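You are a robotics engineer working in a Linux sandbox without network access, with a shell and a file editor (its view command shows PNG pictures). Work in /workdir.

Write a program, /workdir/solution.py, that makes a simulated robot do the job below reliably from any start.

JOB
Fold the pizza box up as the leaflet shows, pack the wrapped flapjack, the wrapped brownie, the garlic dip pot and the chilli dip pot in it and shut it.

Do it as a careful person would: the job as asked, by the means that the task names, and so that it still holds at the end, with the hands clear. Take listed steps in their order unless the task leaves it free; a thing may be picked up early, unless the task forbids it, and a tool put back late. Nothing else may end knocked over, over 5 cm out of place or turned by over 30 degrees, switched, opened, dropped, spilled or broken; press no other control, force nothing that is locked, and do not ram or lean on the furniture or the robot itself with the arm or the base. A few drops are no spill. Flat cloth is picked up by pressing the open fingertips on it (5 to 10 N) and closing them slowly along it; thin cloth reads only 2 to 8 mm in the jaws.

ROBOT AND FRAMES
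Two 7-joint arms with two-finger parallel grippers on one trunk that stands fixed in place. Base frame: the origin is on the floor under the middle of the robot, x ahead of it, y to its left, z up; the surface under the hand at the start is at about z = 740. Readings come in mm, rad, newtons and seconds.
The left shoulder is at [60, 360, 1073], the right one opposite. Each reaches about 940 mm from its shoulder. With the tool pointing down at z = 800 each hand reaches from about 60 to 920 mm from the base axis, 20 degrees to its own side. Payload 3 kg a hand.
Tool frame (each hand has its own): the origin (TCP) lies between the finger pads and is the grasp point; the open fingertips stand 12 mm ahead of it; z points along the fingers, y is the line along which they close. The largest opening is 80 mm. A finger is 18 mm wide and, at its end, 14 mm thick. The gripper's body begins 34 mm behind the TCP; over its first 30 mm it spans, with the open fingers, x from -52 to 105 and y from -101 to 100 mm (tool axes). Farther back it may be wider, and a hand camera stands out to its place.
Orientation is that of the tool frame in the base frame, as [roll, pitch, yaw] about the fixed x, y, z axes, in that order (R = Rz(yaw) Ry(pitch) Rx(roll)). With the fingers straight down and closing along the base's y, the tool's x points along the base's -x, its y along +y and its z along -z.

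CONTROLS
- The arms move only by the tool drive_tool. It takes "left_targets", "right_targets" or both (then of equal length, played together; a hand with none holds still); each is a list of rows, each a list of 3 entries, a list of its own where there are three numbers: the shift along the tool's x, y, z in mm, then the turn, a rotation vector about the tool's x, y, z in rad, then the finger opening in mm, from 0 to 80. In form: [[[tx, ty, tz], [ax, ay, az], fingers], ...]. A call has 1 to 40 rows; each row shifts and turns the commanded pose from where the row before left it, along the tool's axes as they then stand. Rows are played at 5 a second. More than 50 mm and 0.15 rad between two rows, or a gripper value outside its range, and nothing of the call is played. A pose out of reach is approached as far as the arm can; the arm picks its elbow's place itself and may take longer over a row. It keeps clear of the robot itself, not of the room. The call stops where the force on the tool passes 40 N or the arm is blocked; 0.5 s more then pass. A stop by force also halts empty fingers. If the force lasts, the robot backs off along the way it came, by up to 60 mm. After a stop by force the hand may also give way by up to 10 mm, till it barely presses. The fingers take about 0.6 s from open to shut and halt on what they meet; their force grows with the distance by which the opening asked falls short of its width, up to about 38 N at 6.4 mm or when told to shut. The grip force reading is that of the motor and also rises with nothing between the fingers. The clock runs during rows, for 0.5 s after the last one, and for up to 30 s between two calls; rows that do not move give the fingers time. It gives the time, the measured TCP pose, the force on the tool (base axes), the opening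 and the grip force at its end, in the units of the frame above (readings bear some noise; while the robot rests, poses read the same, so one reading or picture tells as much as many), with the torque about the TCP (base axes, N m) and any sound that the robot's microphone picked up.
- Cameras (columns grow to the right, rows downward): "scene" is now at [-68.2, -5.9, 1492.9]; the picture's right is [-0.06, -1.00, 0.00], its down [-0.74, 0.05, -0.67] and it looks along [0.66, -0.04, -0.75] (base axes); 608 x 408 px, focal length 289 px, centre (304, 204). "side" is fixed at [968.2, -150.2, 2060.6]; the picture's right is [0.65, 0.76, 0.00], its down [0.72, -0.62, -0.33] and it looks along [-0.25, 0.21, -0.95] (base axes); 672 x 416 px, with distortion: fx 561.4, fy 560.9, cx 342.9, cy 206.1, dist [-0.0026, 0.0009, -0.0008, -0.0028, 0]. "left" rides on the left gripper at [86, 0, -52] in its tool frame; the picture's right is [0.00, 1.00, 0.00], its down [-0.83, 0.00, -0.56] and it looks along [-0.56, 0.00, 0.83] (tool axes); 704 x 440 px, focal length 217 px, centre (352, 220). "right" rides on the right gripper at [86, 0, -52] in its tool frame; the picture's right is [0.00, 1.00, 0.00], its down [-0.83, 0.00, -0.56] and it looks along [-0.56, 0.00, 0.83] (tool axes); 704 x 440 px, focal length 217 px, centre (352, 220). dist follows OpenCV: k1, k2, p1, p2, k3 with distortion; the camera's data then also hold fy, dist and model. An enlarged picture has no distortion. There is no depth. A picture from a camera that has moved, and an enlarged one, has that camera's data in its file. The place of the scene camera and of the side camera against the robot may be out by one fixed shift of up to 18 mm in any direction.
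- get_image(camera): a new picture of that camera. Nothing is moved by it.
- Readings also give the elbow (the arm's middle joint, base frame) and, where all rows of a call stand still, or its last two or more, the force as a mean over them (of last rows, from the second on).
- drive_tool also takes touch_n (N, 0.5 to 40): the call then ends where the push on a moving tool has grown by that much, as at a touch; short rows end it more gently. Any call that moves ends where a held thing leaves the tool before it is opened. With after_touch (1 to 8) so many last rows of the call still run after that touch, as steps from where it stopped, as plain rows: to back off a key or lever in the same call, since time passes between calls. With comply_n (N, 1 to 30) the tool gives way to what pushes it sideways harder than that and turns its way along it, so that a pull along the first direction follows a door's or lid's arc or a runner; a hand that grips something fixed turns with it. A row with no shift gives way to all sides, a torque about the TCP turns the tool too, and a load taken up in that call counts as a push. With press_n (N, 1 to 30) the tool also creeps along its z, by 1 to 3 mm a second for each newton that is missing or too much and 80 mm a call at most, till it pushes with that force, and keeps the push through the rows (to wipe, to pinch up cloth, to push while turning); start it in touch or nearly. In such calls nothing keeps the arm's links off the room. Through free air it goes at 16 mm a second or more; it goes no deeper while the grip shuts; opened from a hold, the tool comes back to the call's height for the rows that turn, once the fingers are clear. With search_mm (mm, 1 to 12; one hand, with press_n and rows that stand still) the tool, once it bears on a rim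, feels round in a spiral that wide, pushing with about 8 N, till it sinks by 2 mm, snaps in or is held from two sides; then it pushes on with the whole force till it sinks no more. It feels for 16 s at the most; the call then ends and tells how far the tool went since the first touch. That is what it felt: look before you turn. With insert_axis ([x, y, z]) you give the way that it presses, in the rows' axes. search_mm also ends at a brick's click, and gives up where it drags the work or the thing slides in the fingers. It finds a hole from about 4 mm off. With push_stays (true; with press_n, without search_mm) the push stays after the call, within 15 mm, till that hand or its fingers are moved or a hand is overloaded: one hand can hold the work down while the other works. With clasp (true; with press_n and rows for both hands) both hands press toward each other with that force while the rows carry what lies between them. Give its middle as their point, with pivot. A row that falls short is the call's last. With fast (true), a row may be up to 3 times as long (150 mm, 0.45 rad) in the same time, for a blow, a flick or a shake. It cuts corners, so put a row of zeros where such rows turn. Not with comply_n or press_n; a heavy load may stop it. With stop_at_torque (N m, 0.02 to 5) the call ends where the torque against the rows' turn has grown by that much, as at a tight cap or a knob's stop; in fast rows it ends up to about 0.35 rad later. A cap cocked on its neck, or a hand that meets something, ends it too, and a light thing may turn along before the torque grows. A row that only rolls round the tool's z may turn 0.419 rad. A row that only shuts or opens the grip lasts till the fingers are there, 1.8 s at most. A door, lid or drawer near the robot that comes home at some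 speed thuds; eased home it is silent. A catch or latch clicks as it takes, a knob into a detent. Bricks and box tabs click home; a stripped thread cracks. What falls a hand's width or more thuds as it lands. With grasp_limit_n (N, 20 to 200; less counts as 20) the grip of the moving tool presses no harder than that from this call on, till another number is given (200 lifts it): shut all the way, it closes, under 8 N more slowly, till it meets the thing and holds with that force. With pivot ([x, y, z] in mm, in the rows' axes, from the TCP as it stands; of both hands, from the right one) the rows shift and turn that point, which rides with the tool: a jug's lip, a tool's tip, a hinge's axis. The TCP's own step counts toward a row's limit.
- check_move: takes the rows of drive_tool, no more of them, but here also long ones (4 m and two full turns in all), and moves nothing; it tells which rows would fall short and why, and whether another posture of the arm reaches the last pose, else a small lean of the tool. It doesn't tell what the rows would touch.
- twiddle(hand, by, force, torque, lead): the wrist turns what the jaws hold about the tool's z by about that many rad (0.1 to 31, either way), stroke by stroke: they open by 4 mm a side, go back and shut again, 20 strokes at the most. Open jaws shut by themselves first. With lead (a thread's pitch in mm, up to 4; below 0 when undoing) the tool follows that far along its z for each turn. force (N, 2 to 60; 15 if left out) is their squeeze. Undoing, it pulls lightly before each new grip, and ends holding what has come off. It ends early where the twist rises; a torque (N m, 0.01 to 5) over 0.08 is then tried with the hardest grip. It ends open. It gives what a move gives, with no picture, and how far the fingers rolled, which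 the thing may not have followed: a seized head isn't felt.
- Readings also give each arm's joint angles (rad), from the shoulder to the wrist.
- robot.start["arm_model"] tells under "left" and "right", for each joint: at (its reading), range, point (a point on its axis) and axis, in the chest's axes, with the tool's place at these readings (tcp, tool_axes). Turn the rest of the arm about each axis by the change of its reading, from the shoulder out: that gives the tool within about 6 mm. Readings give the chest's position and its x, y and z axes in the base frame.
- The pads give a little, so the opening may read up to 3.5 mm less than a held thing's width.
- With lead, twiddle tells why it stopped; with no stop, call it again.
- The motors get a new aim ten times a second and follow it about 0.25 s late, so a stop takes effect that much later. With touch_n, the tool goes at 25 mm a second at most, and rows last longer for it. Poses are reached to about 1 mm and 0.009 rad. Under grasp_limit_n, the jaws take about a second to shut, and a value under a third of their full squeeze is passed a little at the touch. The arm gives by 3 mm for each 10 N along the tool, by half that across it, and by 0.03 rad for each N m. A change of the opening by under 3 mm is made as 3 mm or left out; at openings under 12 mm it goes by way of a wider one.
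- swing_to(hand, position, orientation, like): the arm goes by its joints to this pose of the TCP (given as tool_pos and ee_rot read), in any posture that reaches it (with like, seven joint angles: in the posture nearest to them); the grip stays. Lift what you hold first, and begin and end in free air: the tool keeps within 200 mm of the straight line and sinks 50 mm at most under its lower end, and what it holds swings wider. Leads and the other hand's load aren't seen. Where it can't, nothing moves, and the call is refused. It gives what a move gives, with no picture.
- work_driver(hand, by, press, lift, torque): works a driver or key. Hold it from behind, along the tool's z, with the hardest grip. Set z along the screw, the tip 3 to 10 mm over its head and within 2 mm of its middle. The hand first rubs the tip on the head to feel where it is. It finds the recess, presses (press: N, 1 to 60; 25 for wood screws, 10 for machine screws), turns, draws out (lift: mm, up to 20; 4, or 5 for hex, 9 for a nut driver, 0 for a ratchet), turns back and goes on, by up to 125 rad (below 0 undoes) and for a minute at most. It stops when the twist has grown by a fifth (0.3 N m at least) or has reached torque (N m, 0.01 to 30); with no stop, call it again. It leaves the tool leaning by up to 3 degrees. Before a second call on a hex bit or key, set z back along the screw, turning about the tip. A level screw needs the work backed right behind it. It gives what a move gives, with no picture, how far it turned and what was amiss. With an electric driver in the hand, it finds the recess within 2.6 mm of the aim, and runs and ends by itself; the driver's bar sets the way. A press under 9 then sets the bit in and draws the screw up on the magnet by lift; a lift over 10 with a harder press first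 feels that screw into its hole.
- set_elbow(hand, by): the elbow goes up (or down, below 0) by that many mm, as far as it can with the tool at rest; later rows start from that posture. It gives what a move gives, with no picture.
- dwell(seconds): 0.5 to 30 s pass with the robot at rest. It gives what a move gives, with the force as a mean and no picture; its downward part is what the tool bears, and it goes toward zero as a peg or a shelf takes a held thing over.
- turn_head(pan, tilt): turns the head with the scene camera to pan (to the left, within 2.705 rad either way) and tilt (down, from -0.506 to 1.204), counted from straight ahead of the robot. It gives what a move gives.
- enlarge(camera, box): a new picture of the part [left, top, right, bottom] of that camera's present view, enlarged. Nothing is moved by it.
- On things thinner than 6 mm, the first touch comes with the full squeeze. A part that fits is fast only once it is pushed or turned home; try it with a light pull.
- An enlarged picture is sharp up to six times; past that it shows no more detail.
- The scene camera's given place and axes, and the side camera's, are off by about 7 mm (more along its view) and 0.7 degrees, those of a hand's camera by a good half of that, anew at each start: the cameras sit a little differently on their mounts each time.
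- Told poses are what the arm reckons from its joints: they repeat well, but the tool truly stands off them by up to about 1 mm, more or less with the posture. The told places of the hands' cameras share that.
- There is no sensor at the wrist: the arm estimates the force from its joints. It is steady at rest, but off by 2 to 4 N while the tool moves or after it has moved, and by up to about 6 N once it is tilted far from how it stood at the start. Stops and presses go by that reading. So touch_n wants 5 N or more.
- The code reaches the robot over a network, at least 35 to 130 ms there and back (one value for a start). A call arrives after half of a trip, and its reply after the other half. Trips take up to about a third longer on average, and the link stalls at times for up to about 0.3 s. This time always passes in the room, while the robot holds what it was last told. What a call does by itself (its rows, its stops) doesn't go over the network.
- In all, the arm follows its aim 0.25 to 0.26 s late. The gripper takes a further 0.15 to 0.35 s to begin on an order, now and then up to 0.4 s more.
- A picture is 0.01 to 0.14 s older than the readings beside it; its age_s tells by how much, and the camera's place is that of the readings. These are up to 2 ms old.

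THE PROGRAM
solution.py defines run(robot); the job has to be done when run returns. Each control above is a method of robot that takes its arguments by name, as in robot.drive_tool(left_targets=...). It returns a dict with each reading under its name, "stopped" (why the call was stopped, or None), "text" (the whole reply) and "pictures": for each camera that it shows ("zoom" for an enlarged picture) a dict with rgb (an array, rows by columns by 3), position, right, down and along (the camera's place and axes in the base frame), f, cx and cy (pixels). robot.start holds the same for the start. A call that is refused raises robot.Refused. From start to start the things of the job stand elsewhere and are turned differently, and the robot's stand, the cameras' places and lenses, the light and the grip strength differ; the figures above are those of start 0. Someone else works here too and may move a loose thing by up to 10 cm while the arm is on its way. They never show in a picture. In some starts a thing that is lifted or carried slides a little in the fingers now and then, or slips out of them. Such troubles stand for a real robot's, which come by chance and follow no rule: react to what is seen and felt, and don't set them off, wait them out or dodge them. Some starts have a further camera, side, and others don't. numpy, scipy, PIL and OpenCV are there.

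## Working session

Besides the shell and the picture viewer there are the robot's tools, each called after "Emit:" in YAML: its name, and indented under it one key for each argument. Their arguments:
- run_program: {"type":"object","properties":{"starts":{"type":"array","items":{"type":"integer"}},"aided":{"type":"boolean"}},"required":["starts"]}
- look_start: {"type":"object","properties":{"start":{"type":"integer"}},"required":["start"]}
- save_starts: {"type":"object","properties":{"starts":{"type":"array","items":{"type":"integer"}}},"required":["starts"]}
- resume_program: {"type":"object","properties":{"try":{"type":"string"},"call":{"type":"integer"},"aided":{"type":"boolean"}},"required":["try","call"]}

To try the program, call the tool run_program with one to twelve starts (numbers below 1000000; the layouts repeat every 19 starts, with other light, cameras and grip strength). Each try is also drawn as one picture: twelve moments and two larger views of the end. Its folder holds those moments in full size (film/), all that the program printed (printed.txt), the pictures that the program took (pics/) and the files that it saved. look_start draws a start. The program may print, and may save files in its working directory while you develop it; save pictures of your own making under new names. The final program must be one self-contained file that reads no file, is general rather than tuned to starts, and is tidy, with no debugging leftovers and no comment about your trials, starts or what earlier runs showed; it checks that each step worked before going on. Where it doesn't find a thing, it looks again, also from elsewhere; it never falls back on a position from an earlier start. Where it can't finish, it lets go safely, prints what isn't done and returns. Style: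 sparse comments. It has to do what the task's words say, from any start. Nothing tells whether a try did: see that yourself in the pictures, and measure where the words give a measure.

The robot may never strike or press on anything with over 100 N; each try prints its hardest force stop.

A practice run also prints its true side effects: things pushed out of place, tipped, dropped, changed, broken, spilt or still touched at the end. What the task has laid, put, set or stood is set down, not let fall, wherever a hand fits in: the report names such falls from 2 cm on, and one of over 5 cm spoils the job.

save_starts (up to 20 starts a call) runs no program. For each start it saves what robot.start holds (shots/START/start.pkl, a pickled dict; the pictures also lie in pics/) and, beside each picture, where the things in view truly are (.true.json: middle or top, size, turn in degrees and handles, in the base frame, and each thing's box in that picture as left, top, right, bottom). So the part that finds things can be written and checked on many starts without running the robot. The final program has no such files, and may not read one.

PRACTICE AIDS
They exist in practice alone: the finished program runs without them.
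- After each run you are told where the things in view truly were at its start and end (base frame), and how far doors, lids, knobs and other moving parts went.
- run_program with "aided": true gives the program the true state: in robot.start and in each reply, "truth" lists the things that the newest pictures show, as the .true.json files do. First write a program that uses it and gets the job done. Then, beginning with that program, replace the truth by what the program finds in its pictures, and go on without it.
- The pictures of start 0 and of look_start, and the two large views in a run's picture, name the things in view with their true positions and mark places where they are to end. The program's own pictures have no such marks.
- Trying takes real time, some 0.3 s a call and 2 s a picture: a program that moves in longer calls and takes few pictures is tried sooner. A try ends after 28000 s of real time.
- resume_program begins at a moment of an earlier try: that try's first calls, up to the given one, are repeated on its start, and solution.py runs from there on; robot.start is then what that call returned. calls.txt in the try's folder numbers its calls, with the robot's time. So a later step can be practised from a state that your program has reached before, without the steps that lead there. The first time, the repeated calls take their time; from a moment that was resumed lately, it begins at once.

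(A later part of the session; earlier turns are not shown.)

Emit:
run_program:
  starts: [112,113,114,115,116,117,118,133,152]
  aided: true

```text
start 112: the program ran to its end; ended at 711 s after 463 calls; force stops 0; side effects: none; picture: runs/087_start112/film.png
truly, at the start (base frame, mm): pizza box middle [631.0, 217.0, 741.0], turned 125.0 degrees; wrapped flapjack middle [607.0, -171.0, 761.0], turned -108.0 degrees; pizza box inside top [630.0, 216.0, 743.0], turned 125.0 degrees; wrapped brownie middle [680.0, -195.0, 763.0], turned -108.0 degrees; garlic dip pot middle [544.0, -105.0, 765.0], turned -108.0 degrees; chilli dip pot middle [517.0, -185.0, 765.0], turned -108.0 degrees; small flame crown middle [565.0, -360.0, 757.0], turned -90.0 degrees; green board middle [606.0, -170.0, 745.0], turned -108.0 degrees; burner cap middle [645.0, -360.0, 748.0], turned -90.0 degrees; pizza box right side middle [567.0, 308.0, 741.0], turned to 0.0 degrees (shut 90.0, open 0.0); pizza box right back ear middle [473.0, 241.0, 741.0], turned to 0.0 degrees (shut 90.0, open 0.0); pizza box back wall middle [536.0, 150.0, 741.0], turned to 0.0 degrees (shut 90.0, open 0.0); pizza box right front ear middle [664.0, 375.0, 741.0], turned to 0.0 degrees (shut 90.0, open 0.0); burner head middle [600.0, -470.0, 765.0], turned -90.0 degrees; drip dish middle [425.0, -435.0, 749.0], turned -90.0 degrees; pizza box front wall middle [726.0, 284.0, 741.0], turned to -0.0 degrees (shut 90.0, open 0.0)
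truly, at the end (base frame, mm): pizza box middle [459.0, 91.0, 741.0], turned 4.0 degrees; wrapped flapjack middle [423.0, 63.0, 754.0], turned -85.0 degrees; pizza box inside top [459.0, 92.0, 743.0], turned 4.0 degrees; wrapped brownie middle [494.0, 135.0, 756.0], turned -85.0 degrees; garlic dip pot middle [419.0, 145.0, 758.0], turned -94.0 degrees; chilli dip pot middle [496.0, 59.0, 758.0], turned -120.0 degrees; pizza box wall top middle [466.0, -3.0, 781.0], turned to 80.0 degrees (shut 90.0, open 0.0); pizza box right back ear middle [521.0, 189.0, 761.0], turned to 89.3 degrees (shut 90.0, open 0.0); pizza box front wall middle [467.0, -6.0, 761.0], turned to 89.3 degrees (shut 90.0, open 0.0); pizza box inner wall middle [466.0, 1.0, 763.0], turned to 98.8 degrees (shut 90.0, open 0.0); pizza box lid flap middle [466.0, 6.0, 763.0], turned to 85.4 degrees (shut 90.0, open 0.0); pizza box right front ear middle [533.0, 3.0, 761.0], turned to 89.5 degrees (shut 90.0, open 0.0); pizza box back wall middle [451.0, 188.0, 761.0], turned to 86.9 degrees (shut 90.0, open 0.0); pizza box lid middle [458.0, 98.0, 779.0], turned to 94.0 degrees (shut 90.0, open 0.0); pizza box left front ear middle [399.0, -8.0, 761.0], turned to 89.5 degrees (shut 90.0, open 0.0); pizza box left back ear middle [383.0, 179.0, 761.0], turned to 89.3 degrees (shut 90.0, open 0.0)
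truly, parts that move: pizza box right side turns from 90 (shut) to 0 (open) degrees: 0 at the start, 0 to 158.6 on the way, 90.4 at the end; pizza box right back ear turns from 90 (shut) to 0 (open) degrees: 0 at the start, -72.5 to 157.3 on the way, 89.3 at the end; pizza box back wall turns from 90 (shut) to 0 (open) degrees: 0 at the start, -2.4 to 90.7 on the way, 86.9 at the end; pizza box right front ear turns from 90 (shut) to 0 (open) degrees: 0 at the start, -68.3 to 154.4 on the way, 89.5 at the end; pizza box front wall turns from 90 (shut) to 0 (open) degrees: -0 at the start, -0 to 91.1 on the way, 89.3 at the end; pizza box left lid wing turns from 90 (shut) to 0 (open) degrees: 0 at the start, 0 to 172 on the way, 96.6 at the end; pizza box lid turns from 90 (shut) to 0 (open) degrees: 0 at the start, -1.9 to 94 on the way, 94 at the end; pizza box lid flap turns from 90 (shut) to 0 (open) degrees: 0 at the start, -0.1 to 111.8 on the way, 85.4 at the end
The box is folded, packed and shut.

start 113: the program ran to its end; ended at 805 s after 508 calls; force stops 1, the hardest at 40 N; side effects: none; picture: runs/087_start113/film.png
truly, at the start (base frame, mm): pizza box middle [593.0, 166.0, 741.0], turned 28.0 degrees; wrapped flapjack middle [594.0, -229.0, 761.0], turned -44.0 degrees; pizza box inside top [592.0, 167.0, 743.0], turned 28.0 degrees; wrapped brownie middle [647.0, -173.0, 763.0], turned -44.0 degrees; garlic dip pot middle [508.0, -259.0, 765.0], turned -44.0 degrees; chilli dip pot middle [569.0, -316.0, 765.0], turned -44.0 degrees; pizza box right side middle [691.0, 219.0, 741.0], turned to 0.0 degrees (shut 90.0, open 0.0); small flame crown middle [515.0, -410.0, 757.0], turned -90.0 degrees; green board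 middle [594.0, -229.0, 745.0], turned -44.0 degrees; pizza box right back ear middle [636.0, 320.0, 741.0], turned to 0.0 degrees (shut 90.0, open 0.0); burner cap middle [595.0, -410.0, 748.0], turned -90.0 degrees; pizza box back wall middle [538.0, 268.0, 741.0], turned to 0.0 degrees (shut 90.0, open 0.0); pizza box leaflet middle [888.0, 256.0, 873.0], turned -83.0 degrees; pizza box right front ear middle [746.0, 115.0, 741.0], turned to 0.0 degrees (shut 90.0, open 0.0); pizza box front wall middle [648.0, 63.0, 741.0], turned to -0.0 degrees (shut 90.0, open 0.0); pizza box wall top middle [659.0, 43.0, 741.0], turned to 0.0 degrees (shut 90.0, open 0.0)
truly, at the end (base frame, mm): pizza box middle [484.0, 72.0, 741.0], turned 7.0 degrees; wrapped flapjack middle [450.0, 44.0, 754.0], turned -83.0 degrees; pizza box inside top [484.0, 74.0, 743.0], turned 7.0 degrees; wrapped brownie middle [519.0, 120.0, 756.0], turned -83.0 degrees; garlic dip pot middle [442.0, 124.0, 758.0], turned -32.0 degrees; chilli dip pot middle [522.0, 42.0, 758.0], turned -53.0 degrees; pizza box wall top middle [495.0, -21.0, 781.0], turned to 78.7 degrees (shut 90.0, open 0.0); pizza box lid flap middle [494.0, -12.0, 764.0], turned to 85.9 degrees (shut 90.0, open 0.0); pizza box inner wall middle [495.0, -17.0, 763.0], turned to 100.0 degrees (shut 90.0, open 0.0); pizza box front wall middle [496.0, -24.0, 761.0], turned to 89.4 degrees (shut 90.0, open 0.0); pizza box back wall middle [473.0, 169.0, 761.0], turned to 86.8 degrees (shut 90.0, open 0.0); pizza box right back ear middle [542.0, 173.0, 761.0], turned to 89.3 degrees (shut 90.0, open 0.0); pizza box left front ear middle [428.0, -28.0, 761.0], turned to 89.5 degrees (shut 90.0, open 0.0); pizza box right front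 ear middle [562.0, -13.0, 761.0], turned to 89.5 degrees (shut 90.0, open 0.0); pizza box lid middle [484.0, 79.0, 780.0], turned to 93.4 degrees (shut 90.0, open 0.0); pizza box left back ear middle [405.0, 157.0, 761.0], turned to 89.3 degrees (shut 90.0, open 0.0)
truly, parts that move: pizza box right side turns from 90 (shut) to 0 (open) degrees: 0 at the start, 0 to 157.9 on the way, 89.9 at the end; pizza box right back ear turns from 90 (shut) to 0 (open) degrees: 0 at the start, -70.2 to 153.9 on the way, 89.3 at the end; pizza box back wall turns from 90 (shut) to 0 (open) degrees: 0 at the start, -2.6 to 90.7 on the way, 86.8 at the end; pizza box right front ear turns from 90 (shut) to 0 (open) degrees: 0 at the start, -67.4 to 153.5 on the way, 89.5 at the end; pizza box front wall turns from 90 (shut) to 0 (open) degrees: -0 at the start, -0 to 91.5 on the way, 89.4 at the end; pizza box wall top turns from 90 (shut) to 0 (open) degrees: 0 at the start, 0 to 98.1 on the way, 78.7 at the end; pizza box left front ear turns from 90 (shut) to 0 (open) degrees: 0 at the start, -68.6 to 160.7 on the way, 89.5 at the end; pizza box left back ear turns from 90 (shut) to 0 (open) degrees: 0 at the start, -71.1 to 159.5 on the way, 89.3 at the end
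moving the box: stopped in row 7 (right hand): the force on the tool passed its limit at 40 N (the readings ar
The box is folded, packed and shut.

start 114: the program ran to its end; ended at 770 s after 493 calls; force stops 1, the hardest at 40 N; side effects: none; picture: runs/087_start114/film.png
truly, at the start (base frame, mm): pizza box middle [676.0, 190.0, 741.0], turned -6.0 degrees; wrapped flapjack middle [617.0, -159.0, 761.0], turned -167.0 degrees; pizza box inside top [676.0, 192.0, 743.0], turned -6.0 degrees; wrapped brownie middle [634.0, -234.0, 763.0], turned -167.0 degrees; garlic dip pot middle [640.0, -71.0, 765.0], turned -167.0 degrees; chilli dip pot middle [558.0, -89.0, 765.0], turned -167.0 degrees; green board middle [616.0, -158.0, 745.0], turned -167.0 degrees; pizza box left back ear middle [578.0, 317.0, 741.0], turned to 0.0 degrees (shut 90.0, open 0.0); pizza box left side middle [566.0, 202.0, 741.0], turned to 0.0 degrees (shut 90.0, open 0.0); pizza box back wall middle [688.0, 306.0, 742.0], turned to 0.2 degrees (shut 90.0, open 0.0); pizza box left lid wing middle [599.0, 430.0, 743.0], turned to -0.0 degrees (shut 90.0, open 0.0); pizza box left front ear middle [553.0, 85.0, 741.0], turned to -0.0 degrees (shut 90.0, open 0.0); pizza box lid middle [700.0, 416.0, 743.0], turned to 0.4 degrees (shut 90.0, open 0.0); small flame crown middle [615.0, -460.0, 757.0], turned -90.0 degrees; pizza box front wall middle [664.0, 75.0, 741.0], turned to -0.0 degrees (shut 90.0, open 0.0); pizza box right back ear middle [799.0, 293.0, 742.0], turned to 0.0 degrees (shut 90.0, open 0.0)
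truly, at the end (base frame, mm): pizza box middle [467.0, 85.0, 741.0], turned 0.0 degrees; wrapped flapjack middle [429.0, 60.0, 754.0], turned -90.0 degrees; pizza box inside top [467.0, 87.0, 743.0], turned 0.0 degrees; wrapped brownie middle [508.0, 126.0, 756.0], turned -90.0 degrees; garlic dip pot middle [432.0, 143.0, 758.0], turned -157.0 degrees; chilli dip pot middle [502.0, 51.0, 758.0], turned 177.0 degrees; pizza box wall top middle [468.0, -9.0, 781.0], turned to 81.5 degrees (shut 90.0, open 0.0); pizza box front wall middle [468.0, -12.0, 761.0], turned to 89.3 degrees (shut 90.0, open 0.0); pizza box inner wall middle [468.0, -5.0, 762.0], turned to 97.3 degrees (shut 90.0, open 0.0); pizza box lid flap middle [468.0, 0.0, 763.0], turned to 85.5 degrees (shut 90.0, open 0.0); pizza box right front ear middle [535.0, -8.0, 761.0], turned to 89.5 degrees (shut 90.0, open 0.0); pizza box back wall middle [467.0, 183.0, 761.0], turned to 86.9 degrees (shut 90.0, open 0.0); pizza box right back ear middle [537.0, 178.0, 761.0], turned to 89.3 degrees (shut 90.0, open 0.0); pizza box lid middle [467.0, 92.0, 779.0], turned to 93.9 degrees (shut 90.0, open 0.0); pizza box left front ear middle [400.0, -9.0, 761.0], turned to 89.5 degrees (shut 90.0, open 0.0); pizza box left back ear middle [398.0, 178.0, 761.0], turned to 89.3 degrees (shut 90.0, open 0.0)
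truly, parts that move: pizza box left back ear turns from 90 (shut) to 0 (open) degrees: 0 at the start, -71.5 to 159.3 on the way, 89.3 at the end; pizza box left side turns from 90 (shut) to 0 (open) degrees: 0 at the start, 0 to 158.3 on the way, 89.8 at the end; pizza box back wall turns from 90 (shut) to 0 (open) degrees: 0.2 at the start, -2.3 to 90.7 on the way, 86.9 at the end; pizza box left lid wing turns from 90 (shut) to 0 (open) degrees: -0 at the start, -0 to 172 on the way, 97.3 at the end; pizza box left front ear turns from 90 (shut) to 0 (open) degrees: -0 at the start, -66.9 to 159.2 on the way, 89.5 at the end; pizza box lid turns from 90 (shut) to 0 (open) degrees: 0.4 at the start, -2.1 to 93.9 on the way, 93.9 at the end; pizza box front wall turns from 90 (shut) to 0 (open) degrees: -0 at the start, -0 to 91.4 on the way, 89.3 at the end; pizza box right back ear turns from 90 (shut) to 0 (open) degrees: 0 at the start, -71.6 to 155.1 on the way, 89.3 at the end
moving the box: stopped in row 36 (right hand): the force on the tool passed its limit at 40 N (the readings a
The box is folded, packed and shut.

start 115: the program ran to its end; ended at 757 s after 496 calls; force stops 1, the hardest at 40 N; side effects: none; picture: runs/087_start115/film.png
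truly, at the start (base frame, mm): pizza box middle [602.0, 187.0, 741.0], turned 29.0 degrees; wrapped flapjack middle [574.0, -168.0, 761.0], turned 142.0 degrees; pizza box inside top [601.0, 189.0, 743.0], turned 29.0 degrees; wrapped brownie middle [526.0, -228.0, 763.0], turned 142.0 degrees; garlic dip pot middle [657.0, -131.0, 765.0], turned 142.0 degrees; chilli dip pot middle [591.0, -79.0, 765.0], turned 142.0 degrees; small flame crown middle [515.0, -360.0, 757.0], turned -90.0 degrees; burner cap middle [595.0, -360.0, 748.0], turned -90.0 degrees; green board middle [575.0, -167.0, 745.0], turned 142.0 degrees; burner head middle [550.0, -470.0, 765.0], turned -90.0 degrees; drip dish middle [375.0, -435.0, 749.0], turned -90.0 degrees; pizza box left back ear middle [449.0, 233.0, 741.0], turned to 0.0 degrees (shut 90.0, open 0.0); pizza box back wall middle [545.0, 289.0, 741.0], turned to 0.0 degrees (shut 90.0, open 0.0); pizza box left lid wing middle [401.0, 338.0, 741.0], turned to 0.0 degrees (shut 90.0, open 0.0); pizza box left side middle [505.0, 133.0, 741.0], turned to 0.0 degrees (shut 90.0, open 0.0); pizza box lid middle [491.0, 385.0, 741.0], turned to 0.0 degrees (shut 90.0, open 0.0)
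truly, at the end (base frame, mm): pizza box middle [436.0, 116.0, 741.0], turned 5.0 degrees; wrapped flapjack middle [399.0, 90.0, 754.0], turned 94.0 degrees; pizza box inside top [436.0, 118.0, 743.0], turned 5.0 degrees; wrapped brownie middle [471.0, 162.0, 756.0], turned 95.0 degrees; garlic dip pot middle [396.0, 170.0, 758.0], turned 156.0 degrees; chilli dip pot middle [471.0, 85.0, 758.0], turned 130.0 degrees; pizza box wall top middle [443.0, 23.0, 781.0], turned to 78.8 degrees (shut 90.0, open 0.0); pizza box right back ear middle [498.0, 215.0, 761.0], turned to 89.3 degrees (shut 90.0, open 0.0); pizza box right front ear middle [510.0, 28.0, 761.0], turned to 89.5 degrees (shut 90.0, open 0.0); pizza box lid flap middle [443.0, 31.0, 765.0], turned to 85.9 degrees (shut 90.0, open 0.0); pizza box inner wall middle [443.0, 26.0, 763.0], turned to 99.9 degrees (shut 90.0, open 0.0); pizza box front wall middle [444.0, 19.0, 761.0], turned to 89.4 degrees (shut 90.0, open 0.0); pizza box back wall middle [428.0, 213.0, 761.0], turned to 86.8 degrees (shut 90.0, open 0.0); pizza box lid middle [435.0, 123.0, 780.0], turned to 93.4 degrees (shut 90.0, open 0.0); pizza box right lid wing middle [521.0, 127.0, 765.0], turned to 95.1 degrees (shut 90.0, open 0.0); pizza box left front ear middle [376.0, 18.0, 761.0], turned to 89.5 degrees (shut 90.0, open 0.0)
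truly, parts that move: pizza box left back ear turns from 90 (shut) to 0 (open) degrees: 0 at the start, -58 to 157.3 on the way, 89.3 at the end; pizza box back wall turns from 90 (shut) to 0 (open) degrees: 0 at the start, -2.5 to 90.7 on the way, 86.8 at the end; pizza box left lid wing turns from 90 (shut) to 0 (open) degrees: 0 at the start, 0 to 172 on the way, 97.5 at the end; pizza box left side turns from 90 (shut) to 0 (open) degrees: 0 at the start, 0 to 154.3 on the way, 89.9 at the end; pizza box lid turns from 90 (shut) to 0 (open) degrees: 0 at the start, -1.5 to 93.4 on the way, 93.4 at the end; pizza box left front ear turns from 90 (shut) to 0 (open) degrees: 0 at the start, -58 to 158.9 on the way, 89.5 at the end; pizza box right back ear turns from 90 (shut) to 0 (open) degrees: 0 at the start, -72.4 to 155.6 on the way, 89.3 at the end; pizza box right lid wing turns from 90 (shut) to 0 (open) degrees: 0 at the start, 0 to 170.6 on the way, 95.1 at the end
first side eased: stopped in row 12 (left hand): the force on the tool passed its limit at 40 N (the readings 
The box is folded, packed and shut.

start 116: the program ran to its end; ended at 732 s after 463 calls; force stops 0; side effects: none; picture: runs/087_start116/film.png
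truly, at the start (base frame, mm): pizza box middle [675.0, 82.0, 741.0], turned 3.0 degrees; wrapped flapjack middle [594.0, -236.0, 761.0], turned 65.0 degrees; pizza box inside top [675.0, 84.0, 743.0], turned 3.0 degrees; wrapped brownie middle [524.0, -204.0, 763.0], turned 65.0 degrees; garlic dip pot middle [650.0, -308.0, 765.0], turned 65.0 degrees; chilli dip pot middle [685.0, -232.0, 765.0], turned 65.0 degrees; pizza box left side middle [564.0, 75.0, 741.0], turned to 0.0 degrees (shut 90.0, open 0.0); pizza box left back ear middle [558.0, 191.0, 741.0], turned to 0.0 degrees (shut 90.0, open 0.0); pizza box left front ear middle [572.0, -42.0, 741.0], turned to 0.0 degrees (shut 90.0, open 0.0); pizza box back wall middle [668.0, 198.0, 741.0], turned to 0.0 degrees (shut 90.0, open 0.0); pizza box front wall middle [682.0, -34.0, 741.0], turned to -0.0 degrees (shut 90.0, open 0.0); pizza box wall top middle [684.0, -57.0, 741.0], turned to 0.0 degrees (shut 90.0, open 0.0); pizza box left lid wing middle [560.0, 305.0, 741.0], turned to 0.0 degrees (shut 90.0, open 0.0); pizza box inner wall middle [685.0, -79.0, 741.0], turned to 0.0 degrees (shut 90.0, open 0.0); green board middle [595.0, -236.0, 745.0], turned 65.0 degrees; pizza box lid middle [662.0, 309.0, 741.0], turned to 0.0 degrees (shut 90.0, open 0.0)
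truly, at the end (base frame, mm): pizza box middle [493.0, 64.0, 741.0], turned 6.0 degrees; wrapped flapjack middle [457.0, 35.0, 754.0], turned 96.0 degrees; pizza box inside top [492.0, 65.0, 743.0], turned 6.0 degrees; wrapped brownie middle [527.0, 109.0, 756.0], turned 96.0 degrees; garlic dip pot middle [451.0, 117.0, 758.0], turned 81.0 degrees; chilli dip pot middle [528.0, 32.0, 758.0], turned 54.0 degrees; pizza box wall top middle [502.0, -29.0, 781.0], turned to 78.5 degrees (shut 90.0, open 0.0); pizza box back wall middle [483.0, 161.0, 761.0], turned to 86.8 degrees (shut 90.0, open 0.0); pizza box lid flap middle [501.0, -21.0, 764.0], turned to 85.8 degrees (shut 90.0, open 0.0); pizza box inner wall middle [501.0, -26.0, 763.0], turned to 100.3 degrees (shut 90.0, open 0.0); pizza box front wall middle [502.0, -33.0, 761.0], turned to 89.4 degrees (shut 90.0, open 0.0); pizza box right back ear middle [552.0, 164.0, 761.0], turned to 89.3 degrees (shut 90.0, open 0.0); pizza box left front ear middle [435.0, -36.0, 761.0], turned to 89.5 degrees (shut 90.0, open 0.0); pizza box right front ear middle [569.0, -23.0, 761.0], turned to 89.5 degrees (shut 90.0, open 0.0); pizza box lid middle [492.0, 71.0, 780.0], turned to 93.6 degrees (shut 90.0, open 0.0); pizza box left back ear middle [414.0, 150.0, 761.0], turned to 89.3 degrees (shut 90.0, open 0.0)
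truly, parts that move: pizza box left side turns from 90 (shut) to 0 (open) degrees: 0 at the start, 0 to 157.8 on the way, 89.9 at the end; pizza box left back ear turns from 90 (shut) to 0 (open) degrees: 0 at the start, -70 to 155.6 on the way, 89.3 at the end; pizza box left front ear turns from 90 (shut) to 0 (open) degrees: 0 at the start, -67.9 to 161.5 on the way, 89.5 at the end; pizza box back wall turns from 90 (shut) to 0 (open) degrees: 0 at the start, -2.5 to 90.6 on the way, 86.8 at the end; pizza box front wall turns from 90 (shut) to 0 (open) degrees: -0 at the start, -0 to 91.2 on the way, 89.4 at the end; pizza box wall top turns from 90 (shut) to 0 (open) degrees: 0 at the start, 0 to 98 on the way, 78.5 at the end; pizza box left lid wing turns from 90 (shut) to 0 (open) degrees: 0 at the start, 0 to 172 on the way, 99 at the end; pizza box inner wall turns from 90 (shut) to 0 (open) degrees: 0 at the start, 0 to 110.7 on the way, 100.3 at the end
The box is folded, packed and shut.

start 117: the program ran to its end; ended at 745 s after 484 calls; force stops 0; side effects: none; picture: runs/087_start117/film.png
truly, at the start (base frame, mm): pizza box middle [633.0, 116.0, 741.0], turned 46.0 degrees; wrapped flapjack middle [555.0, -258.0, 761.0], turned -150.0 degrees; pizza box inside top [632.0, 117.0, 743.0], turned 46.0 degrees; wrapped brownie middle [594.0, -324.0, 763.0], turned -150.0 degrees; garlic dip pot middle [551.0, -167.0, 765.0], turned -150.0 degrees; chilli dip pot middle [478.0, -209.0, 765.0], turned -150.0 degrees; pizza box left back ear middle [473.0, 117.0, 741.0], turned to 0.0 degrees (shut 90.0, open 0.0); green board middle [555.0, -257.0, 745.0], turned -150.0 degrees; pizza box left lid wing middle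 [397.0, 203.0, 741.0], turned to 0.0 degrees (shut 90.0, open 0.0); pizza box left side middle [556.0, 36.0, 741.0], turned to 0.0 degrees (shut 90.0, open 0.0); pizza box back wall middle [550.0, 197.0, 741.0], turned to 0.0 degrees (shut 90.0, open 0.0); pizza box lid middle [470.0, 274.0, 741.0], turned to 0.0 degrees (shut 90.0, open 0.0); small flame crown middle [565.0, -460.0, 757.0], turned -90.0 degrees; pizza box left front ear middle [641.0, -45.0, 741.0], turned to 0.0 degrees (shut 90.0, open 0.0); burner cap middle [645.0, -460.0, 748.0], turned -90.0 degrees; pizza box lid flap middle [394.0, 348.0, 741.0], turned to 0.0 degrees (shut 90.0, open 0.0)
truly, at the end (base frame, mm): pizza box middle [510.0, 76.0, 741.0], turned 9.0 degrees; wrapped flapjack middle [476.0, 43.0, 754.0], turned -80.0 degrees; pizza box inside top [509.0, 77.0, 743.0], turned 9.0 degrees; wrapped brownie middle [543.0, 122.0, 756.0], turned -81.0 degrees; garlic dip pot middle [465.0, 125.0, 758.0], turned -130.0 degrees; chilli dip pot middle [549.0, 47.0, 758.0], turned -156.0 degrees; pizza box wall top middle [525.0, -17.0, 781.0], turned to 79.8 degrees (shut 90.0, open 0.0); pizza box back wall middle [494.0, 172.0, 761.0], turned to 86.8 degrees (shut 90.0, open 0.0); pizza box front wall middle [525.0, -20.0, 761.0], turned to 89.3 degrees (shut 90.0, open 0.0); pizza box inner wall middle [524.0, -13.0, 763.0], turned to 99.0 degrees (shut 90.0, open 0.0); pizza box lid flap middle [523.0, -8.0, 763.0], turned to 85.5 degrees (shut 90.0, open 0.0); pizza box left front ear middle [458.0, -27.0, 761.0], turned to 89.5 degrees (shut 90.0, open 0.0); pizza box right back ear middle [563.0, 179.0, 761.0], turned to 89.2 degrees (shut 90.0, open 0.0); pizza box lid middle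 [509.0, 83.0, 779.0], turned to 93.9 degrees (shut 90.0, open 0.0); pizza box left back ear middle [426.0, 157.0, 761.0], turned to 89.2 degrees (shut 90.0, open 0.0); pizza box right front ear middle [591.0, -6.0, 761.0], turned to 89.5 degrees (shut 90.0, open 0.0)
truly, parts that move: pizza box left back ear turns from 90 (shut) to 0 (open) degrees: 0 at the start, -70.6 to 156.3 on the way, 89.2 at the end; pizza box left lid wing turns from 90 (shut) to 0 (open) degrees: 0 at the start, 0 to 170.6 on the way, 95.5 at the end; pizza box left side turns from 90 (shut) to 0 (open) degrees: 0 at the start, 0 to 158 on the way, 89.7 at the end; pizza box back wall turns from 90 (shut) to 0 (open) degrees: 0 at the start, -2.3 to 90.7 on the way, 86.8 at the end; pizza box lid turns from 90 (shut) to 0 (open) degrees: 0 at the start, -1.5 to 93.9 on the way, 93.9 at the end; pizza box left front ear turns from 90 (shut) to 0 (open) degrees: 0 at the start, -68.3 to 158.1 on the way, 89.5 at the end; pizza box lid flap turns from 90 (shut) to 0 (open) degrees: 0 at the start, -0.2 to 110.9 on the way, 85.5 at the end; pizza box right lid wing turns from 90 (shut) to 0 (open) degrees: 0 at the start, 0 to 168.2 on the way, 92 at the end
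The box is folded, packed and shut.

start 118: the program ran to its end; ended at 742 s after 481 calls; force stops 2, the hardest at 40 N; side effects: none; picture: runs/087_start118/film.png
truly, at the start (base frame, mm): pizza box middle [596.0, 150.0, 741.0], turned -9.0 degrees; wrapped flapjack middle [497.0, -172.0, 761.0], turned -126.0 degrees; pizza box inside top [596.0, 152.0, 743.0], turned -9.0 degrees; wrapped brownie middle [560.0, -217.0, 763.0], turned -126.0 degrees; garlic dip pot middle [456.0, -91.0, 765.0], turned -126.0 degrees; chilli dip pot middle [407.0, -159.0, 765.0], turned -126.0 degrees; small flame crown middle [515.0, -360.0, 757.0], turned -90.0 degrees; burner cap middle [595.0, -360.0, 748.0], turned -90.0 degrees; burner head middle [550.0, -470.0, 765.0], turned -90.0 degrees; pizza box left side middle [486.0, 168.0, 741.0], turned to 0.0 degrees (shut 90.0, open 0.0); pizza box left back ear middle [504.0, 282.0, 741.0], turned to 0.0 degrees (shut 90.0, open 0.0); green board middle [497.0, -172.0, 745.0], turned -126.0 degrees; drip dish middle [375.0, -435.0, 749.0], turned -90.0 degrees; pizza box back wall middle [614.0, 265.0, 741.0], turned to -0.0 degrees (shut 90.0, open 0.0); pizza box left front ear middle [467.0, 52.0, 741.0], turned to 0.0 degrees (shut 90.0, open 0.0); pizza box left lid wing middle [531.0, 394.0, 741.0], turned to 0.0 degrees (shut 90.0, open 0.0)
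truly, at the end (base frame, mm): pizza box middle [445.0, 113.0, 741.0], turned 6.0 degrees; wrapped flapjack middle [410.0, 85.0, 754.0], turned -85.0 degrees; pizza box inside top [445.0, 114.0, 743.0], turned 6.0 degrees; wrapped brownie middle [481.0, 158.0, 756.0], turned -84.0 degrees; garlic dip pot middle [405.0, 166.0, 758.0], turned -110.0 degrees; chilli dip pot middle [482.0, 83.0, 758.0], turned -136.0 degrees; pizza box wall top middle [454.0, 20.0, 781.0], turned to 78.6 degrees (shut 90.0, open 0.0); pizza box right back ear middle [505.0, 212.0, 761.0], turned to 89.6 degrees (shut 90.0, open 0.0); pizza box right front ear middle [521.0, 26.0, 761.0], turned to 89.5 degrees (shut 90.0, open 0.0); pizza box inner wall middle [454.0, 23.0, 763.0], turned to 100.1 degrees (shut 90.0, open 0.0); pizza box lid flap middle [453.0, 28.0, 764.0], turned to 85.8 degrees (shut 90.0, open 0.0); pizza box front wall middle [455.0, 16.0, 761.0], turned to 89.4 degrees (shut 90.0, open 0.0); pizza box back wall middle [435.0, 210.0, 761.0], turned to 86.9 degrees (shut 90.0, open 0.0); pizza box lid middle [444.0, 120.0, 780.0], turned to 93.6 degrees (shut 90.0, open 0.0); pizza box left front ear middle [387.0, 13.0, 761.0], turned to 89.5 degrees (shut 90.0, open 0.0); pizza box right lid wing middle [529.0, 126.0, 765.0], turned to 98.2 degrees (shut 90.0, open 0.0)
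truly, parts that move: pizza box left side turns from 90 (shut) to 0 (open) degrees: 0 at the start, 0 to 157.7 on the way, 89.8 at the end; pizza box left back ear turns from 90 (shut) to 0 (open) degrees: 0 at the start, -69.6 to 156.7 on the way, 89.3 at the end; pizza box back wall turns from 90 (shut) to 0 (open) degrees: -0 at the start, -2.4 to 90.7 on the way, 86.9 at the end; pizza box left front ear turns from 90 (shut) to 0 (open) degrees: 0 at the start, -68.4 to 157.3 on the way, 89.5 at the end; pizza box left lid wing turns from 90 (shut) to 0 (open) degrees: 0 at the start, 0 to 172 on the way, 97.5 at the end; pizza box inner wall turns from 90 (shut) to 0 (open) degrees: 0 at the start, 0 to 111.1 on the way, 100.1 at the end; pizza box wall top turns from 90 (shut) to 0 (open) degrees: 0 at the start, 0 to 97.9 on the way, 78.6 at the end; pizza box front wall turns from 90 (shut) to 0 (open) degrees: -0 at the start, -0 to 91 on the way, 89.4 at the end
moving the box: stopped in row 7 (right hand): the force on the tool passed its limit at 40 N (the readings ar
moving the box: stopped in row 5 (right hand): the force on the tool passed its limit at 40 N (the readings ar
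The box is folded, packed and shut.

start 133: the program ran to its end; ended at 810 s after 516 calls; force stops 2, the hardest at 60 N; side effects: none; picture: runs/087_start133/film.png
truly, at the start (base frame, mm): pizza box middle [676.0, 190.0, 741.0], turned -6.0 degrees; wrapped flapjack middle [617.0, -159.0, 761.0], turned -167.0 degrees; pizza box inside top [676.0, 192.0, 743.0], turned -6.0 degrees; wrapped brownie middle [633.0, -234.0, 763.0], turned -167.0 degrees; garlic dip pot middle [640.0, -71.0, 765.0], turned -167.0 degrees; chilli dip pot middle [558.0, -89.0, 765.0], turned -167.0 degrees; pizza box left side middle [566.0, 202.0, 741.0], turned to 0.0 degrees (shut 90.0, open 0.0); green board middle [616.0, -158.0, 745.0], turned -167.0 degrees; pizza box left back ear middle [578.0, 317.0, 741.0], turned to 0.0 degrees (shut 90.0, open 0.0); pizza box left front ear middle [553.0, 85.0, 741.0], turned to -0.0 degrees (shut 90.0, open 0.0); pizza box back wall middle [689.0, 306.0, 742.0], turned to 0.2 degrees (shut 90.0, open 0.0); pizza box left lid wing middle [599.0, 430.0, 743.0], turned to -0.0 degrees (shut 90.0, open 0.0); pizza box front wall middle [664.0, 74.0, 741.0], turned to -0.0 degrees (shut 90.0, open 0.0); pizza box wall top middle [661.0, 52.0, 741.0], turned to 0.0 degrees (shut 90.0, open 0.0); pizza box inner wall middle [659.0, 29.0, 741.0], turned to 0.0 degrees (shut 90.0, open 0.0); small flame crown middle [615.0, -460.0, 757.0], turned -90.0 degrees
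truly, at the end (base frame, mm): pizza box middle [472.0, 93.0, 741.0], turned 0.0 degrees; wrapped flapjack middle [434.0, 65.0, 754.0], turned -90.0 degrees; pizza box inside top [472.0, 94.0, 743.0], turned 0.0 degrees; wrapped brownie middle [512.0, 131.0, 756.0], turned -90.0 degrees; garlic dip pot middle [437.0, 149.0, 758.0], turned -156.0 degrees; chilli dip pot middle [506.0, 58.0, 758.0], turned 177.0 degrees; pizza box wall top middle [472.0, -1.0, 781.0], turned to 79.5 degrees (shut 90.0, open 0.0); pizza box back wall middle [472.0, 190.0, 761.0], turned to 86.8 degrees (shut 90.0, open 0.0); pizza box lid flap middle [472.0, 7.0, 764.0], turned to 85.7 degrees (shut 90.0, open 0.0); pizza box inner wall middle [472.0, 3.0, 763.0], turned to 99.3 degrees (shut 90.0, open 0.0); pizza box front wall middle [472.0, -4.0, 761.0], turned to 89.3 degrees (shut 90.0, open 0.0); pizza box right back ear middle [541.0, 186.0, 761.0], turned to 89.2 degrees (shut 90.0, open 0.0); pizza box right front ear middle [540.0, -1.0, 761.0], turned to 89.5 degrees (shut 90.0, open 0.0); pizza box lid middle [472.0, 100.0, 780.0], turned to 93.6 degrees (shut 90.0, open 0.0); pizza box left front ear middle [405.0, -1.0, 761.0], turned to 89.5 degrees (shut 90.0, open 0.0); pizza box left back ear middle [403.0, 186.0, 761.0], turned to 89.3 degrees (shut 90.0, open 0.0)
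truly, parts that move: pizza box left side turns from 90 (shut) to 0 (open) degrees: 0 at the start, 0 to 157.7 on the way, 90.1 at the end; pizza box left back ear turns from 90 (shut) to 0 (open) degrees: 0 at the start, -69.4 to 154.9 on the way, 89.3 at the end; pizza box left front ear turns from 90 (shut) to 0 (open) degrees: -0 at the start, -68 to 157 on the way, 89.5 at the end; pizza box back wall turns from 90 (shut) to 0 (open) degrees: 0.2 at the start, -2.3 to 90.6 on the way, 86.8 at the end; pizza box left lid wing turns from 90 (shut) to 0 (open) degrees: -0 at the start, -0 to 172 on the way, 98.6 at the end; pizza box front wall turns from 90 (shut) to 0 (open) degrees: -0 at the start, -0 to 91.5 on the way, 89.3 at the end; pizza box wall top turns from 90 (shut) to 0 (open) degrees: 0 at the start, 0 to 97.9 on the way, 79.5 at the end; pizza box inner wall turns from 90 (shut) to 0 (open) degrees: 0 at the start, 0 to 105.5 on the way, 99.3 at the end
moving the box: stopped in row 12 (right hand): the force on the tool passed its limit at 40 N (the readings a
first side eased: stopped in row 12 (left hand): the force on the tool passed its limit at 60 N (the readings 
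The box is folded, packed and shut.

start 152: the program ran to its end; ended at 786 s after 507 calls; force stops 0; side effects: none; picture: runs/087_start152/film.png
truly, at the start (base frame, mm): pizza box middle [676.0, 190.0, 741.0], turned -6.0 degrees; wrapped flapjack middle [617.0, -159.0, 761.0], turned -167.0 degrees; pizza box inside top [676.0, 192.0, 743.0], turned -6.0 degrees; wrapped brownie middle [633.0, -234.0, 763.0], turned -167.0 degrees; garlic dip pot middle [640.0, -71.0, 765.0], turned -167.0 degrees; chilli dip pot middle [558.0, -89.0, 765.0], turned -167.0 degrees; green board middle [616.0, -158.0, 745.0], turned -167.0 degrees; pizza box left side middle [566.0, 202.0, 741.0], turned to 0.0 degrees (shut 90.0, open 0.0); pizza box left front ear middle [553.0, 85.0, 741.0], turned to -0.0 degrees (shut 90.0, open 0.0); pizza box left back ear middle [578.0, 317.0, 741.0], turned to 0.0 degrees (shut 90.0, open 0.0); pizza box front wall middle [664.0, 74.0, 741.0], turned to -0.0 degrees (shut 90.0, open 0.0); small flame crown middle [615.0, -460.0, 757.0], turned -90.0 degrees; pizza box wall top middle [661.0, 52.0, 741.0], turned to 0.0 degrees (shut 90.0, open 0.0); pizza box inner wall middle [659.0, 29.0, 741.0], turned to 0.0 degrees (shut 90.0, open 0.0); pizza box back wall middle [689.0, 306.0, 742.0], turned to 0.2 degrees (shut 90.0, open 0.0); burner cap middle [695.0, -460.0, 748.0], turned -90.0 degrees
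truly, at the end (base frame, mm): pizza box middle [471.0, 92.0, 741.0], turned 0.0 degrees; wrapped flapjack middle [432.0, 68.0, 754.0], turned -90.0 degrees; pizza box inside top [471.0, 93.0, 743.0], turned 0.0 degrees; wrapped brownie middle [510.0, 135.0, 756.0], turned -91.0 degrees; garlic dip pot middle [435.0, 150.0, 758.0], turned -157.0 degrees; chilli dip pot middle [504.0, 59.0, 758.0], turned 176.0 degrees; pizza box wall top middle [470.0, -2.0, 781.0], turned to 77.5 degrees (shut 90.0, open 0.0); pizza box inner wall middle [470.0, 2.0, 763.0], turned to 101.2 degrees (shut 90.0, open 0.0); pizza box front wall middle [470.0, -5.0, 761.0], turned to 89.4 degrees (shut 90.0, open 0.0); pizza box lid flap middle [470.0, 6.0, 763.0], turned to 85.5 degrees (shut 90.0, open 0.0); pizza box back wall middle [471.0, 189.0, 761.0], turned to 86.9 degrees (shut 90.0, open 0.0); pizza box right front ear middle [538.0, -2.0, 761.0], turned to 89.5 degrees (shut 90.0, open 0.0); pizza box right back ear middle [541.0, 185.0, 761.0], turned to 89.2 degrees (shut 90.0, open 0.0); pizza box left front ear middle [403.0, -1.0, 761.0], turned to 89.5 degrees (shut 90.0, open 0.0); pizza box lid middle [471.0, 99.0, 779.0], turned to 93.9 degrees (shut 90.0, open 0.0); pizza box left back ear middle [402.0, 186.0, 761.0], turned to 89.3 degrees (shut 90.0, open 0.0)
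truly, parts that move: pizza box left side turns from 90 (shut) to 0 (open) degrees: 0 at the start, 0 to 151.6 on the way, 89.7 at the end; pizza box left front ear turns from 90 (shut) to 0 (open) degrees: -0 at the start, -48.7 to 155.4 on the way, 89.5 at the end; pizza box left back ear turns from 90 (shut) to 0 (open) degrees: 0 at the start, -48.7 to 156.9 on the way, 89.3 at the end; pizza box front wall turns from 90 (shut) to 0 (open) degrees: -0 at the start, -0 to 91.7 on the way, 89.4 at the end; pizza box wall top turns from 90 (shut) to 0 (open) degrees: 0 at the start, 0 to 91.2 on the way, 77.5 at the end; pizza box inner wall turns from 90 (shut) to 0 (open) degrees: 0 at the start, 0 to 110 on the way, 101.2 at the end; pizza box back wall turns from 90 (shut) to 0 (open) degrees: 0.2 at the start, -2.6 to 90.7 on the way, 86.9 at the end; pizza box left lid wing turns from 90 (shut) to 0 (open) degrees: -0 at the start, -0 to 172 on the way, 96.9 at the end
The box is folded, packed and shut.
```

```bash
cd /workdir; cp keep_087.py solution.py
```

```text
(no output)
```

```bash
cd /workdir; for s in 115 133 116; do echo == $s; awk '/#### first side eased/,/#### second side eased/' runs/087_start$s/log.txt | grep -v -E 'travel|slide|lead' | cut -c1-190 | tail -32; done
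```

```text
== 115
  == move to [560 250  85] margin [-102.3] -> [20.] edge 248.0
  == glance @22 err [0.1 0.7 0.4] [0.97] 
[28 40] untwist:207<survey:782 r[-139  -12  250]F[-1 -2  3]o0g18 [ 0.6  0.5  0.2  1.6 -0.1  1.1 -0.7]   
  == survey @31 [570.7 251.5  76.1] err [-0.3  0.5  0.1] [0.99] 
  == move to [560 250  85] margin [-5.6] -> [20.] edge 248.0
  == glance @34 err [-0.3  0.5  0.1] [0.96] 
  == survey @42 [562.  250.9  83.4] err [-0.  -0.1  0.4] [0.99] 
  == glance @45 err [-0.  -0.1  0.4] [1.0] 
[46 63] approach:806<ease_side:974 l[108 -67  12]F[0 0 0]o0g18 r[-144 -113   12]F[ 0 -2  1]o80   
[47 65] press:217<ease_side:975 l[108 -67   6]F[ 0  4 12]o0g18   
[48 66] press:223<ease_side:975 l[108 -67   5]F[ 0  5 16]o0g18   
[49 68] ease_side:977 (lF[ 5  2 14]) r[-128 -116    0]F[-15  -2   6]o80   box=[564 254 742  84   0]
[50 69] bear:229<ease_side:979 (lF[ 6  2 14]) r[-127 -116    2]F[-13  -4   2]o80   
[51 72] ease_side:981 r[-108 -114   82]F[-2 -2  1]o80 STOP stopped in row 12 (left hand): the force on the tool passed its limit at 40 N (the readings are from ['stopped in row 12 (left hand
PRINT first side eased: stopped in row 12 (left hand): the force on the tool passed its limit at 40 N (the readings are from after the stop); the commanded pose is now the measured one
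[52 75] let_go:818 l[112 -73  13]F[ 0 -3  8]o69 r[-108 -114   82]F[-1 -1  1]o80   box=[537 257 742  84   1]
[53 76] let_go:822 l[112 -57  53]F[ 0 -1  0]o70 r[-112 -114  131]F[ 0 -2  2]o80   box=[533 257 742  85   0] Rs=2.5
  == survey @60 [532.7 257.5  84.6] err [-0.3  0.5 -0.4] [0.98] Rs 1/2.5 
  == move to [560 250  85] margin [-5.3] -> [20.] edge 248.0
  == glance @63 err [-0.3  0.5 -0.4] [0.96] 
  == survey @71 [560.4 250.6  85. ] err [-0.6 -0.4  0. ] [0.99] 
  == glance @74 err [-0.6 -0.4  0. ] [1.0] 
[75 105] approach:806<ease_side:974 l[108 -66   9]F[ 0 -1  1]o0g18 r[-143 -112   12]F[-1 -1  3]o80   
[76 108] press:217<ease_side:975 l[108 -66   5]F[ 0  4 18]o0g18   box=[561 251 744  85   1]
[77 110] ease_side:977 (lF[ 7  1 17]) r[-128 -116    0]F[-18  -2   6]o80   box=[563 254 744  86   1]
[78 111] bear:229<ease_side:979 (lF[ 8  1 17]) r[-127 -115    3]F[-16  -4   3]o80   
[79 114] ease_side:981 (lF[ 8  0 17]) r[ -90 -114  116]F[-8 -4  3]o80   box=[564 269 792  85  33] Bw=9.1 Ls=2.9 Fw=1.6 Rs=32.3
[80 118] wait:135<ease_side:982 (lF[ 8  0 17]) (rF[-8 -4  3])   
[81 120] ease_side:983 (lF[ 7  0 17]) r[-142 -112   28]F[-2 -2  1]o80   box=[563 256 756  85   9] Bw=1.7 Ls=1.3 Rs=8.9
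[82 122] ease_side:984 l[108 -66  13]F[ 0 -1  0]o0g18   box=[561 252 742  85   0] Bw=-0.0 Rs=10.9
  == survey @89 [561.  252.5  85. ] err [ 0.   0.5 -0. ] [0.95] Rs 10/10.9 
#### second side eased @89 t=127.9
== 133
PRINT moving the box: stopped in row 12 (right hand): the force on the tool passed its limit at 40 N (the readings are from after the stop); the commanded pose is now the measured one
[71 121] let_go:818<settle:838 l[ 69 135   4]F[-1  0  0]o0g25 r[-109  -78    4]F[ 0  0 -1]o70   
[72 122] let_go:822<settle:838 l[ 68 136  53]F[ 0 -1 -2]o0g26 r[-109  -78   53]F[ 0  0 -2]o70   
  == survey @76 [576.1 183.2  76.5] err [ 1.1  0.2 -0.5] [0.99] 
  == move to [580 190  85] margin [8.] -> [36.] edge 348.0
  == glance @79 err [ 1.1  0.2 -0.5] [0.96] 
  == survey @87 [581.  188.5  83.6] err [ 1.  -0.5 -0.4] [0.98] 
  == glance @90 err [ 1.  -0.5 -0.4] [0.99] 
[91 148] approach:806<ease_side:974 l[110 -67  12]F[ 0 -1  2]o0g26 r[-145 -113   12]F[ 0  0 -2]o80   
[92 151] press:217<ease_side:975 l[110 -68   5]F[ 0  2 12]o0g26   
[93 152] press:223<ease_side:975 l[110 -68   5]F[ 0  4 16]o0g26   
[94 153] press:223<ease_side:975 l[110 -68   4]F[ 0  6 20]o0g26   
[95 155] ease_side:977 (lF[ 3  2 17]) r[-129 -116    1]F[-14  -3   3]o80   box=[582 190 742  84   0]
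[96 156] bear:229<ease_side:979 (lF[ 5  2 17]) r[-128 -115    2]F[-12  -2  -2]o80   box=[582 192 742  84   0]
[97 157] bear:229<ease_side:979 (lF[ 7  2 17]) r[-126 -115    2]F[-14  -2  -2]o80   
[98 160] ease_side:981 r[-102 -114   86]F[ 2  0 -1]o80 STOP stopped in row 12 (left hand): the force on the tool passed its limit at 60 N (the readings are from ['stopped in row 12 (left han
PRINT first side eased: stopped in row 12 (left hand): the force on the tool passed its limit at 60 N (the readings are from after the stop); the commanded pose is now the measured one
[99 163] let_go:818 l[114 -73  11]F[ 1 -5 10]o55 r[-103 -114   86]F[ 1  0 -1]o80   box=[560 195 743  84   1]
[100 164] let_go:822 l[115 -59  53]F[ 1 -2  0]o56 r[-108 -115  136]F[ 0 -1 -2]o80   box=[556 195 742  84   0] Rs=2.9
  == survey @107 [556.5 194.3  84.2] err [ 0.5 -0.7  0.2] [0.99] Rs 4/2.9 
  == glance @110 err [ 0.5 -0.7  0.2] [0.99] 
[111 177] approach:806<ease_side:974 l[108 -67   8]F[ 0 -1  1]o0g26 r[-146 -113   11]F[0 0 0]o80   
[112 179] press:217<ease_side:975 l[109 -67   4]F[ 1  5 18]o0g26   box=[556 195 744  84   1]
[113 181] ease_side:977 (lF[ 3  3 16]) r[-129 -116    1]F[-13  -1   7]o80   
[114 182] bear:229<ease_side:979 (lF[ 5  2 17]) r[-128 -115    2]F[-10  -2  -1]o80   box=[557 197 744  84   2]
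[115 184] bear:229<ease_side:979 (lF[ 7  2 16]) r[-126 -116    2]F[-14  -2  -1]o80   
[116 187] ease_side:981 (lF[ 8  1 16]) r[ -90 -116  115]F[-10  -3   3]o80   box=[559 213 791  84  32] Ls=3.2 Bw=9.0 Fw=1.7 Rs=31.9
[117 191] wait:135<ease_side:982 (lF[ 8  1 16]) (rF[-10  -3   3])   
[118 194] ease_side:983 (lF[ 7  1 16]) r[-144 -113   28]F[0 0 0]o80   box=[558 200 756  84   9] Ls=1.2 Bw=1.7 Rs=8.9
[119 195] ease_side:984 l[109 -66  13]F[ 0  0 -2]o0g26   box=[556 196 742  84   0] Bw=0.1 Rs=10.8
  == survey @126 [556.3 195.2  84. ] err [ 0.3 -0.8 -0. ] [0.98] Rs 11/10.8 
#### second side eased @126 t=201.3
== 116
#### first side eased @19 t=21.0
  == move to [610  80  85] margin [-206.9] -> [40.] edge 344.0
  == glance @22 err [ 0.5 -0.8  0.3] [0.95] 
  == survey @30 [607.3  68.1  74.1] err [-0.7 -0.9  0.1] [0.98] 
  == move to [600  70  85] margin [4.] -> [41.6] edge 344.0
  == glance @33 err [-0.7 -0.9  0.1] [0.96] 
[39 61] untwist:207<survey:782 l[136  45 250]F[ 0 -1  1]o0g27 [ 0.3  0.   0.   2.2  0.   0.9 -1.3]   
  == survey @42 [601.6  70.2  83.8] err [-0.4 -0.8 -0.2] [0.99] 
  == glance @45 err [-0.4 -0.8 -0.2] [1.0] 
[46 70] approach:806<ease_side:974 l[108 -67  11]F[ 0 -1  2]o0g27 r[-144 -112   12]F[ 1  2 -2]o80   
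[47 72] press:217<ease_side:975 l[108 -68   5]F[ 1  3 11]o0g28   
[48 73] press:223<ease_side:975 l[108 -68   4]F[ 2  4 16]o0g28   
[49 74] press:223<ease_side:975 l[108 -68   4]F[ 2  4 18]o0g27   
[50 76] ease_side:977 (lF[ 4  2 19]) r[-129 -115    0]F[-13   0   2]o80   box=[605  71 742  84   0]
[51 78] bear:229<ease_side:979 (lF[ 6  2 19]) r[-128 -114    4]F[-15   0  -2]o80   box=[605  73 743  84   1]
[52 81] ease_side:981 (lF[ 6  2 19]) r[ -94 -114  118]F[-11   1   3]o80   box=[606  87 790  84  32] Ls=3.2 Bw=8.8 Rs=31.3
[53 84] wait:135<ease_side:982 (lF[ 6  2 19]) (rF[-11   1   3])   
[54 87] ease_side:983 (lF[ 6  2 19]) r[-143 -112   29]F[-1  3 -1]o80   box=[605  74 755  84   9] Ls=1.4 Bw=1.6 Fw=2.0 Rs=8.7
[55 90] ease_side:984 l[108 -67  16]F[0 1 3]o0g27   box=[602  71 742  84   0] Bw=0.0 Rs=10.6
  == survey @62 [601.8  70.4  84. ] err [-0.2 -0.6 -0. ] [0.95] Rs 10/10.6 
#### second side eased @62 t=95.4
```

```bash
cd /workdir; grep -H -E 'STOP' runs/07[0-9]_*/log.txt runs/087*/log.txt | grep -E 'passed its limit' | sed -E 's/runs\/([0-9]+)_start([0-9]+)\/log.txt:\[[0-9 ]+\] ([a-z_]+):[0-9]+(<[a-z_]+)?.*STOP stopped in (row [0-9]+ \([a-z]+).*limit at ([0-9]+) N.*/\1 \2 \3\4 \5 \6N/' | grep -v -E '^07[5-9]' | sort -k3,3 | awk '{print}' | head -60
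```

```text
runs/079_start38/log.txt:[12 25]  l[-42 387  13]F[-2  1  3]o10g20 STOP stopped in row 3 (right hand): the force on the tool passed its limit at 40 N (the readings are from ['stopped in row 3 (right hand): the force on the tool passed its limit at 40 N (the readings are from after the stop); the commanded pose is now the measured one'] box=[683 201 742  -9   0] Fl=0.0
runs/079_start0/log.txt:[13 30]  l[-43 381  15]F[-2 -2  1]o6g20 STOP stopped in row 3 (right hand): the force on the tool passed its limit at 40 N (the readings are from ['stopped in row 3 (right hand): the force on the tool passed its limit at 40 N (the readings are from after the stop); the commanded pose is now the measured one'] Fl=-1.3
runs/079_start19/log.txt:[13 24]  l[-43 374  15]F[  0 -15   0]o7g21 (rF[-1  6 19]) STOP stopped in row 4 (right hand): the force on the tool passed its limit at 40 N (the readings are from ['stopped in row 4 (right hand): the force on the tool passed its limit at 40 N (the readings are from after the stop); the commanded pose is now the measured one'] box=[680 189 741  -7   0] Fl=-1.1
runs/076_start0/log.txt:[21 38]  l[-44 387  13]F[-1  0  2]o8g28 STOP stopped in row 3 (right hand): the force on the tool passed its limit at 50 N (the readings are from ['stopped in row 3 (right hand): the force on the tool passed its limit at 50 N (the readings are from after the stop); the commanded pose is now the measured one'] box=[680 220 742  -9   0] Fl=-1.7
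runs/079_start57/log.txt:[15 29]  l[-63 396  13]F[ -1 -15   2]o10g33 (rF[-1 10 18]) STOP stopped in row 4 (right hand): the force on the tool passed its limit at 46 N (the readings are from ['stopped in row 4 (right hand): the force on the tool passed its limit at 46 N (the readings are from after the stop); the commanded pose is now the measured one'] box=[677 206 742  -6   0] Fl=-1.4
087 115 ease_side row 12 (left 40N
087 133 ease_side row 12 (left 60N
070 11 lead<slide row 12 (right 40N
070 4 lead<slide row 24 (right 40N
071 11 lead<slide row 25 (right 40N
071 15 lead<slide row 26 (right 40N
071 15 lead<slide row 8 (right 40N
071 20 lead<slide row 23 (right 40N
071 35 lead<slide row 15 (right 40N
071 35 lead<slide row 18 (right 40N
071 35 lead<slide row 5 (right 40N
071 4 lead<slide row 21 (right 40N
072 11 lead<slide row 11 (right 40N
074 42 lead<slide row 21 (right 40N
074 49 lead<slide row 11 (right 40N
074 53 lead<slide row 26 (right 40N
074 54 lead<slide row 12 (right 40N
087 113 lead<slide row 7 (right 40N
087 114 lead<slide row 36 (right 40N
087 118 lead<slide row 5 (right 40N
087 118 lead<slide row 7 (right 40N
087 133 lead<slide row 12 (right 40N
071 4 let_go row 1 (right 40N
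070 11 lower_lid row 4 (right 44N
071 18 lower_lid<shut_lid row 9 (left 54N
071 18 lower_lid<shut_lid row 9 (left 55N
071 18 lower_lid<shut_lid row 9 (left 61N
071 4 pick_up<pack row 7 (right 40N
070 11 travel<approach row 11 (right 61N
```

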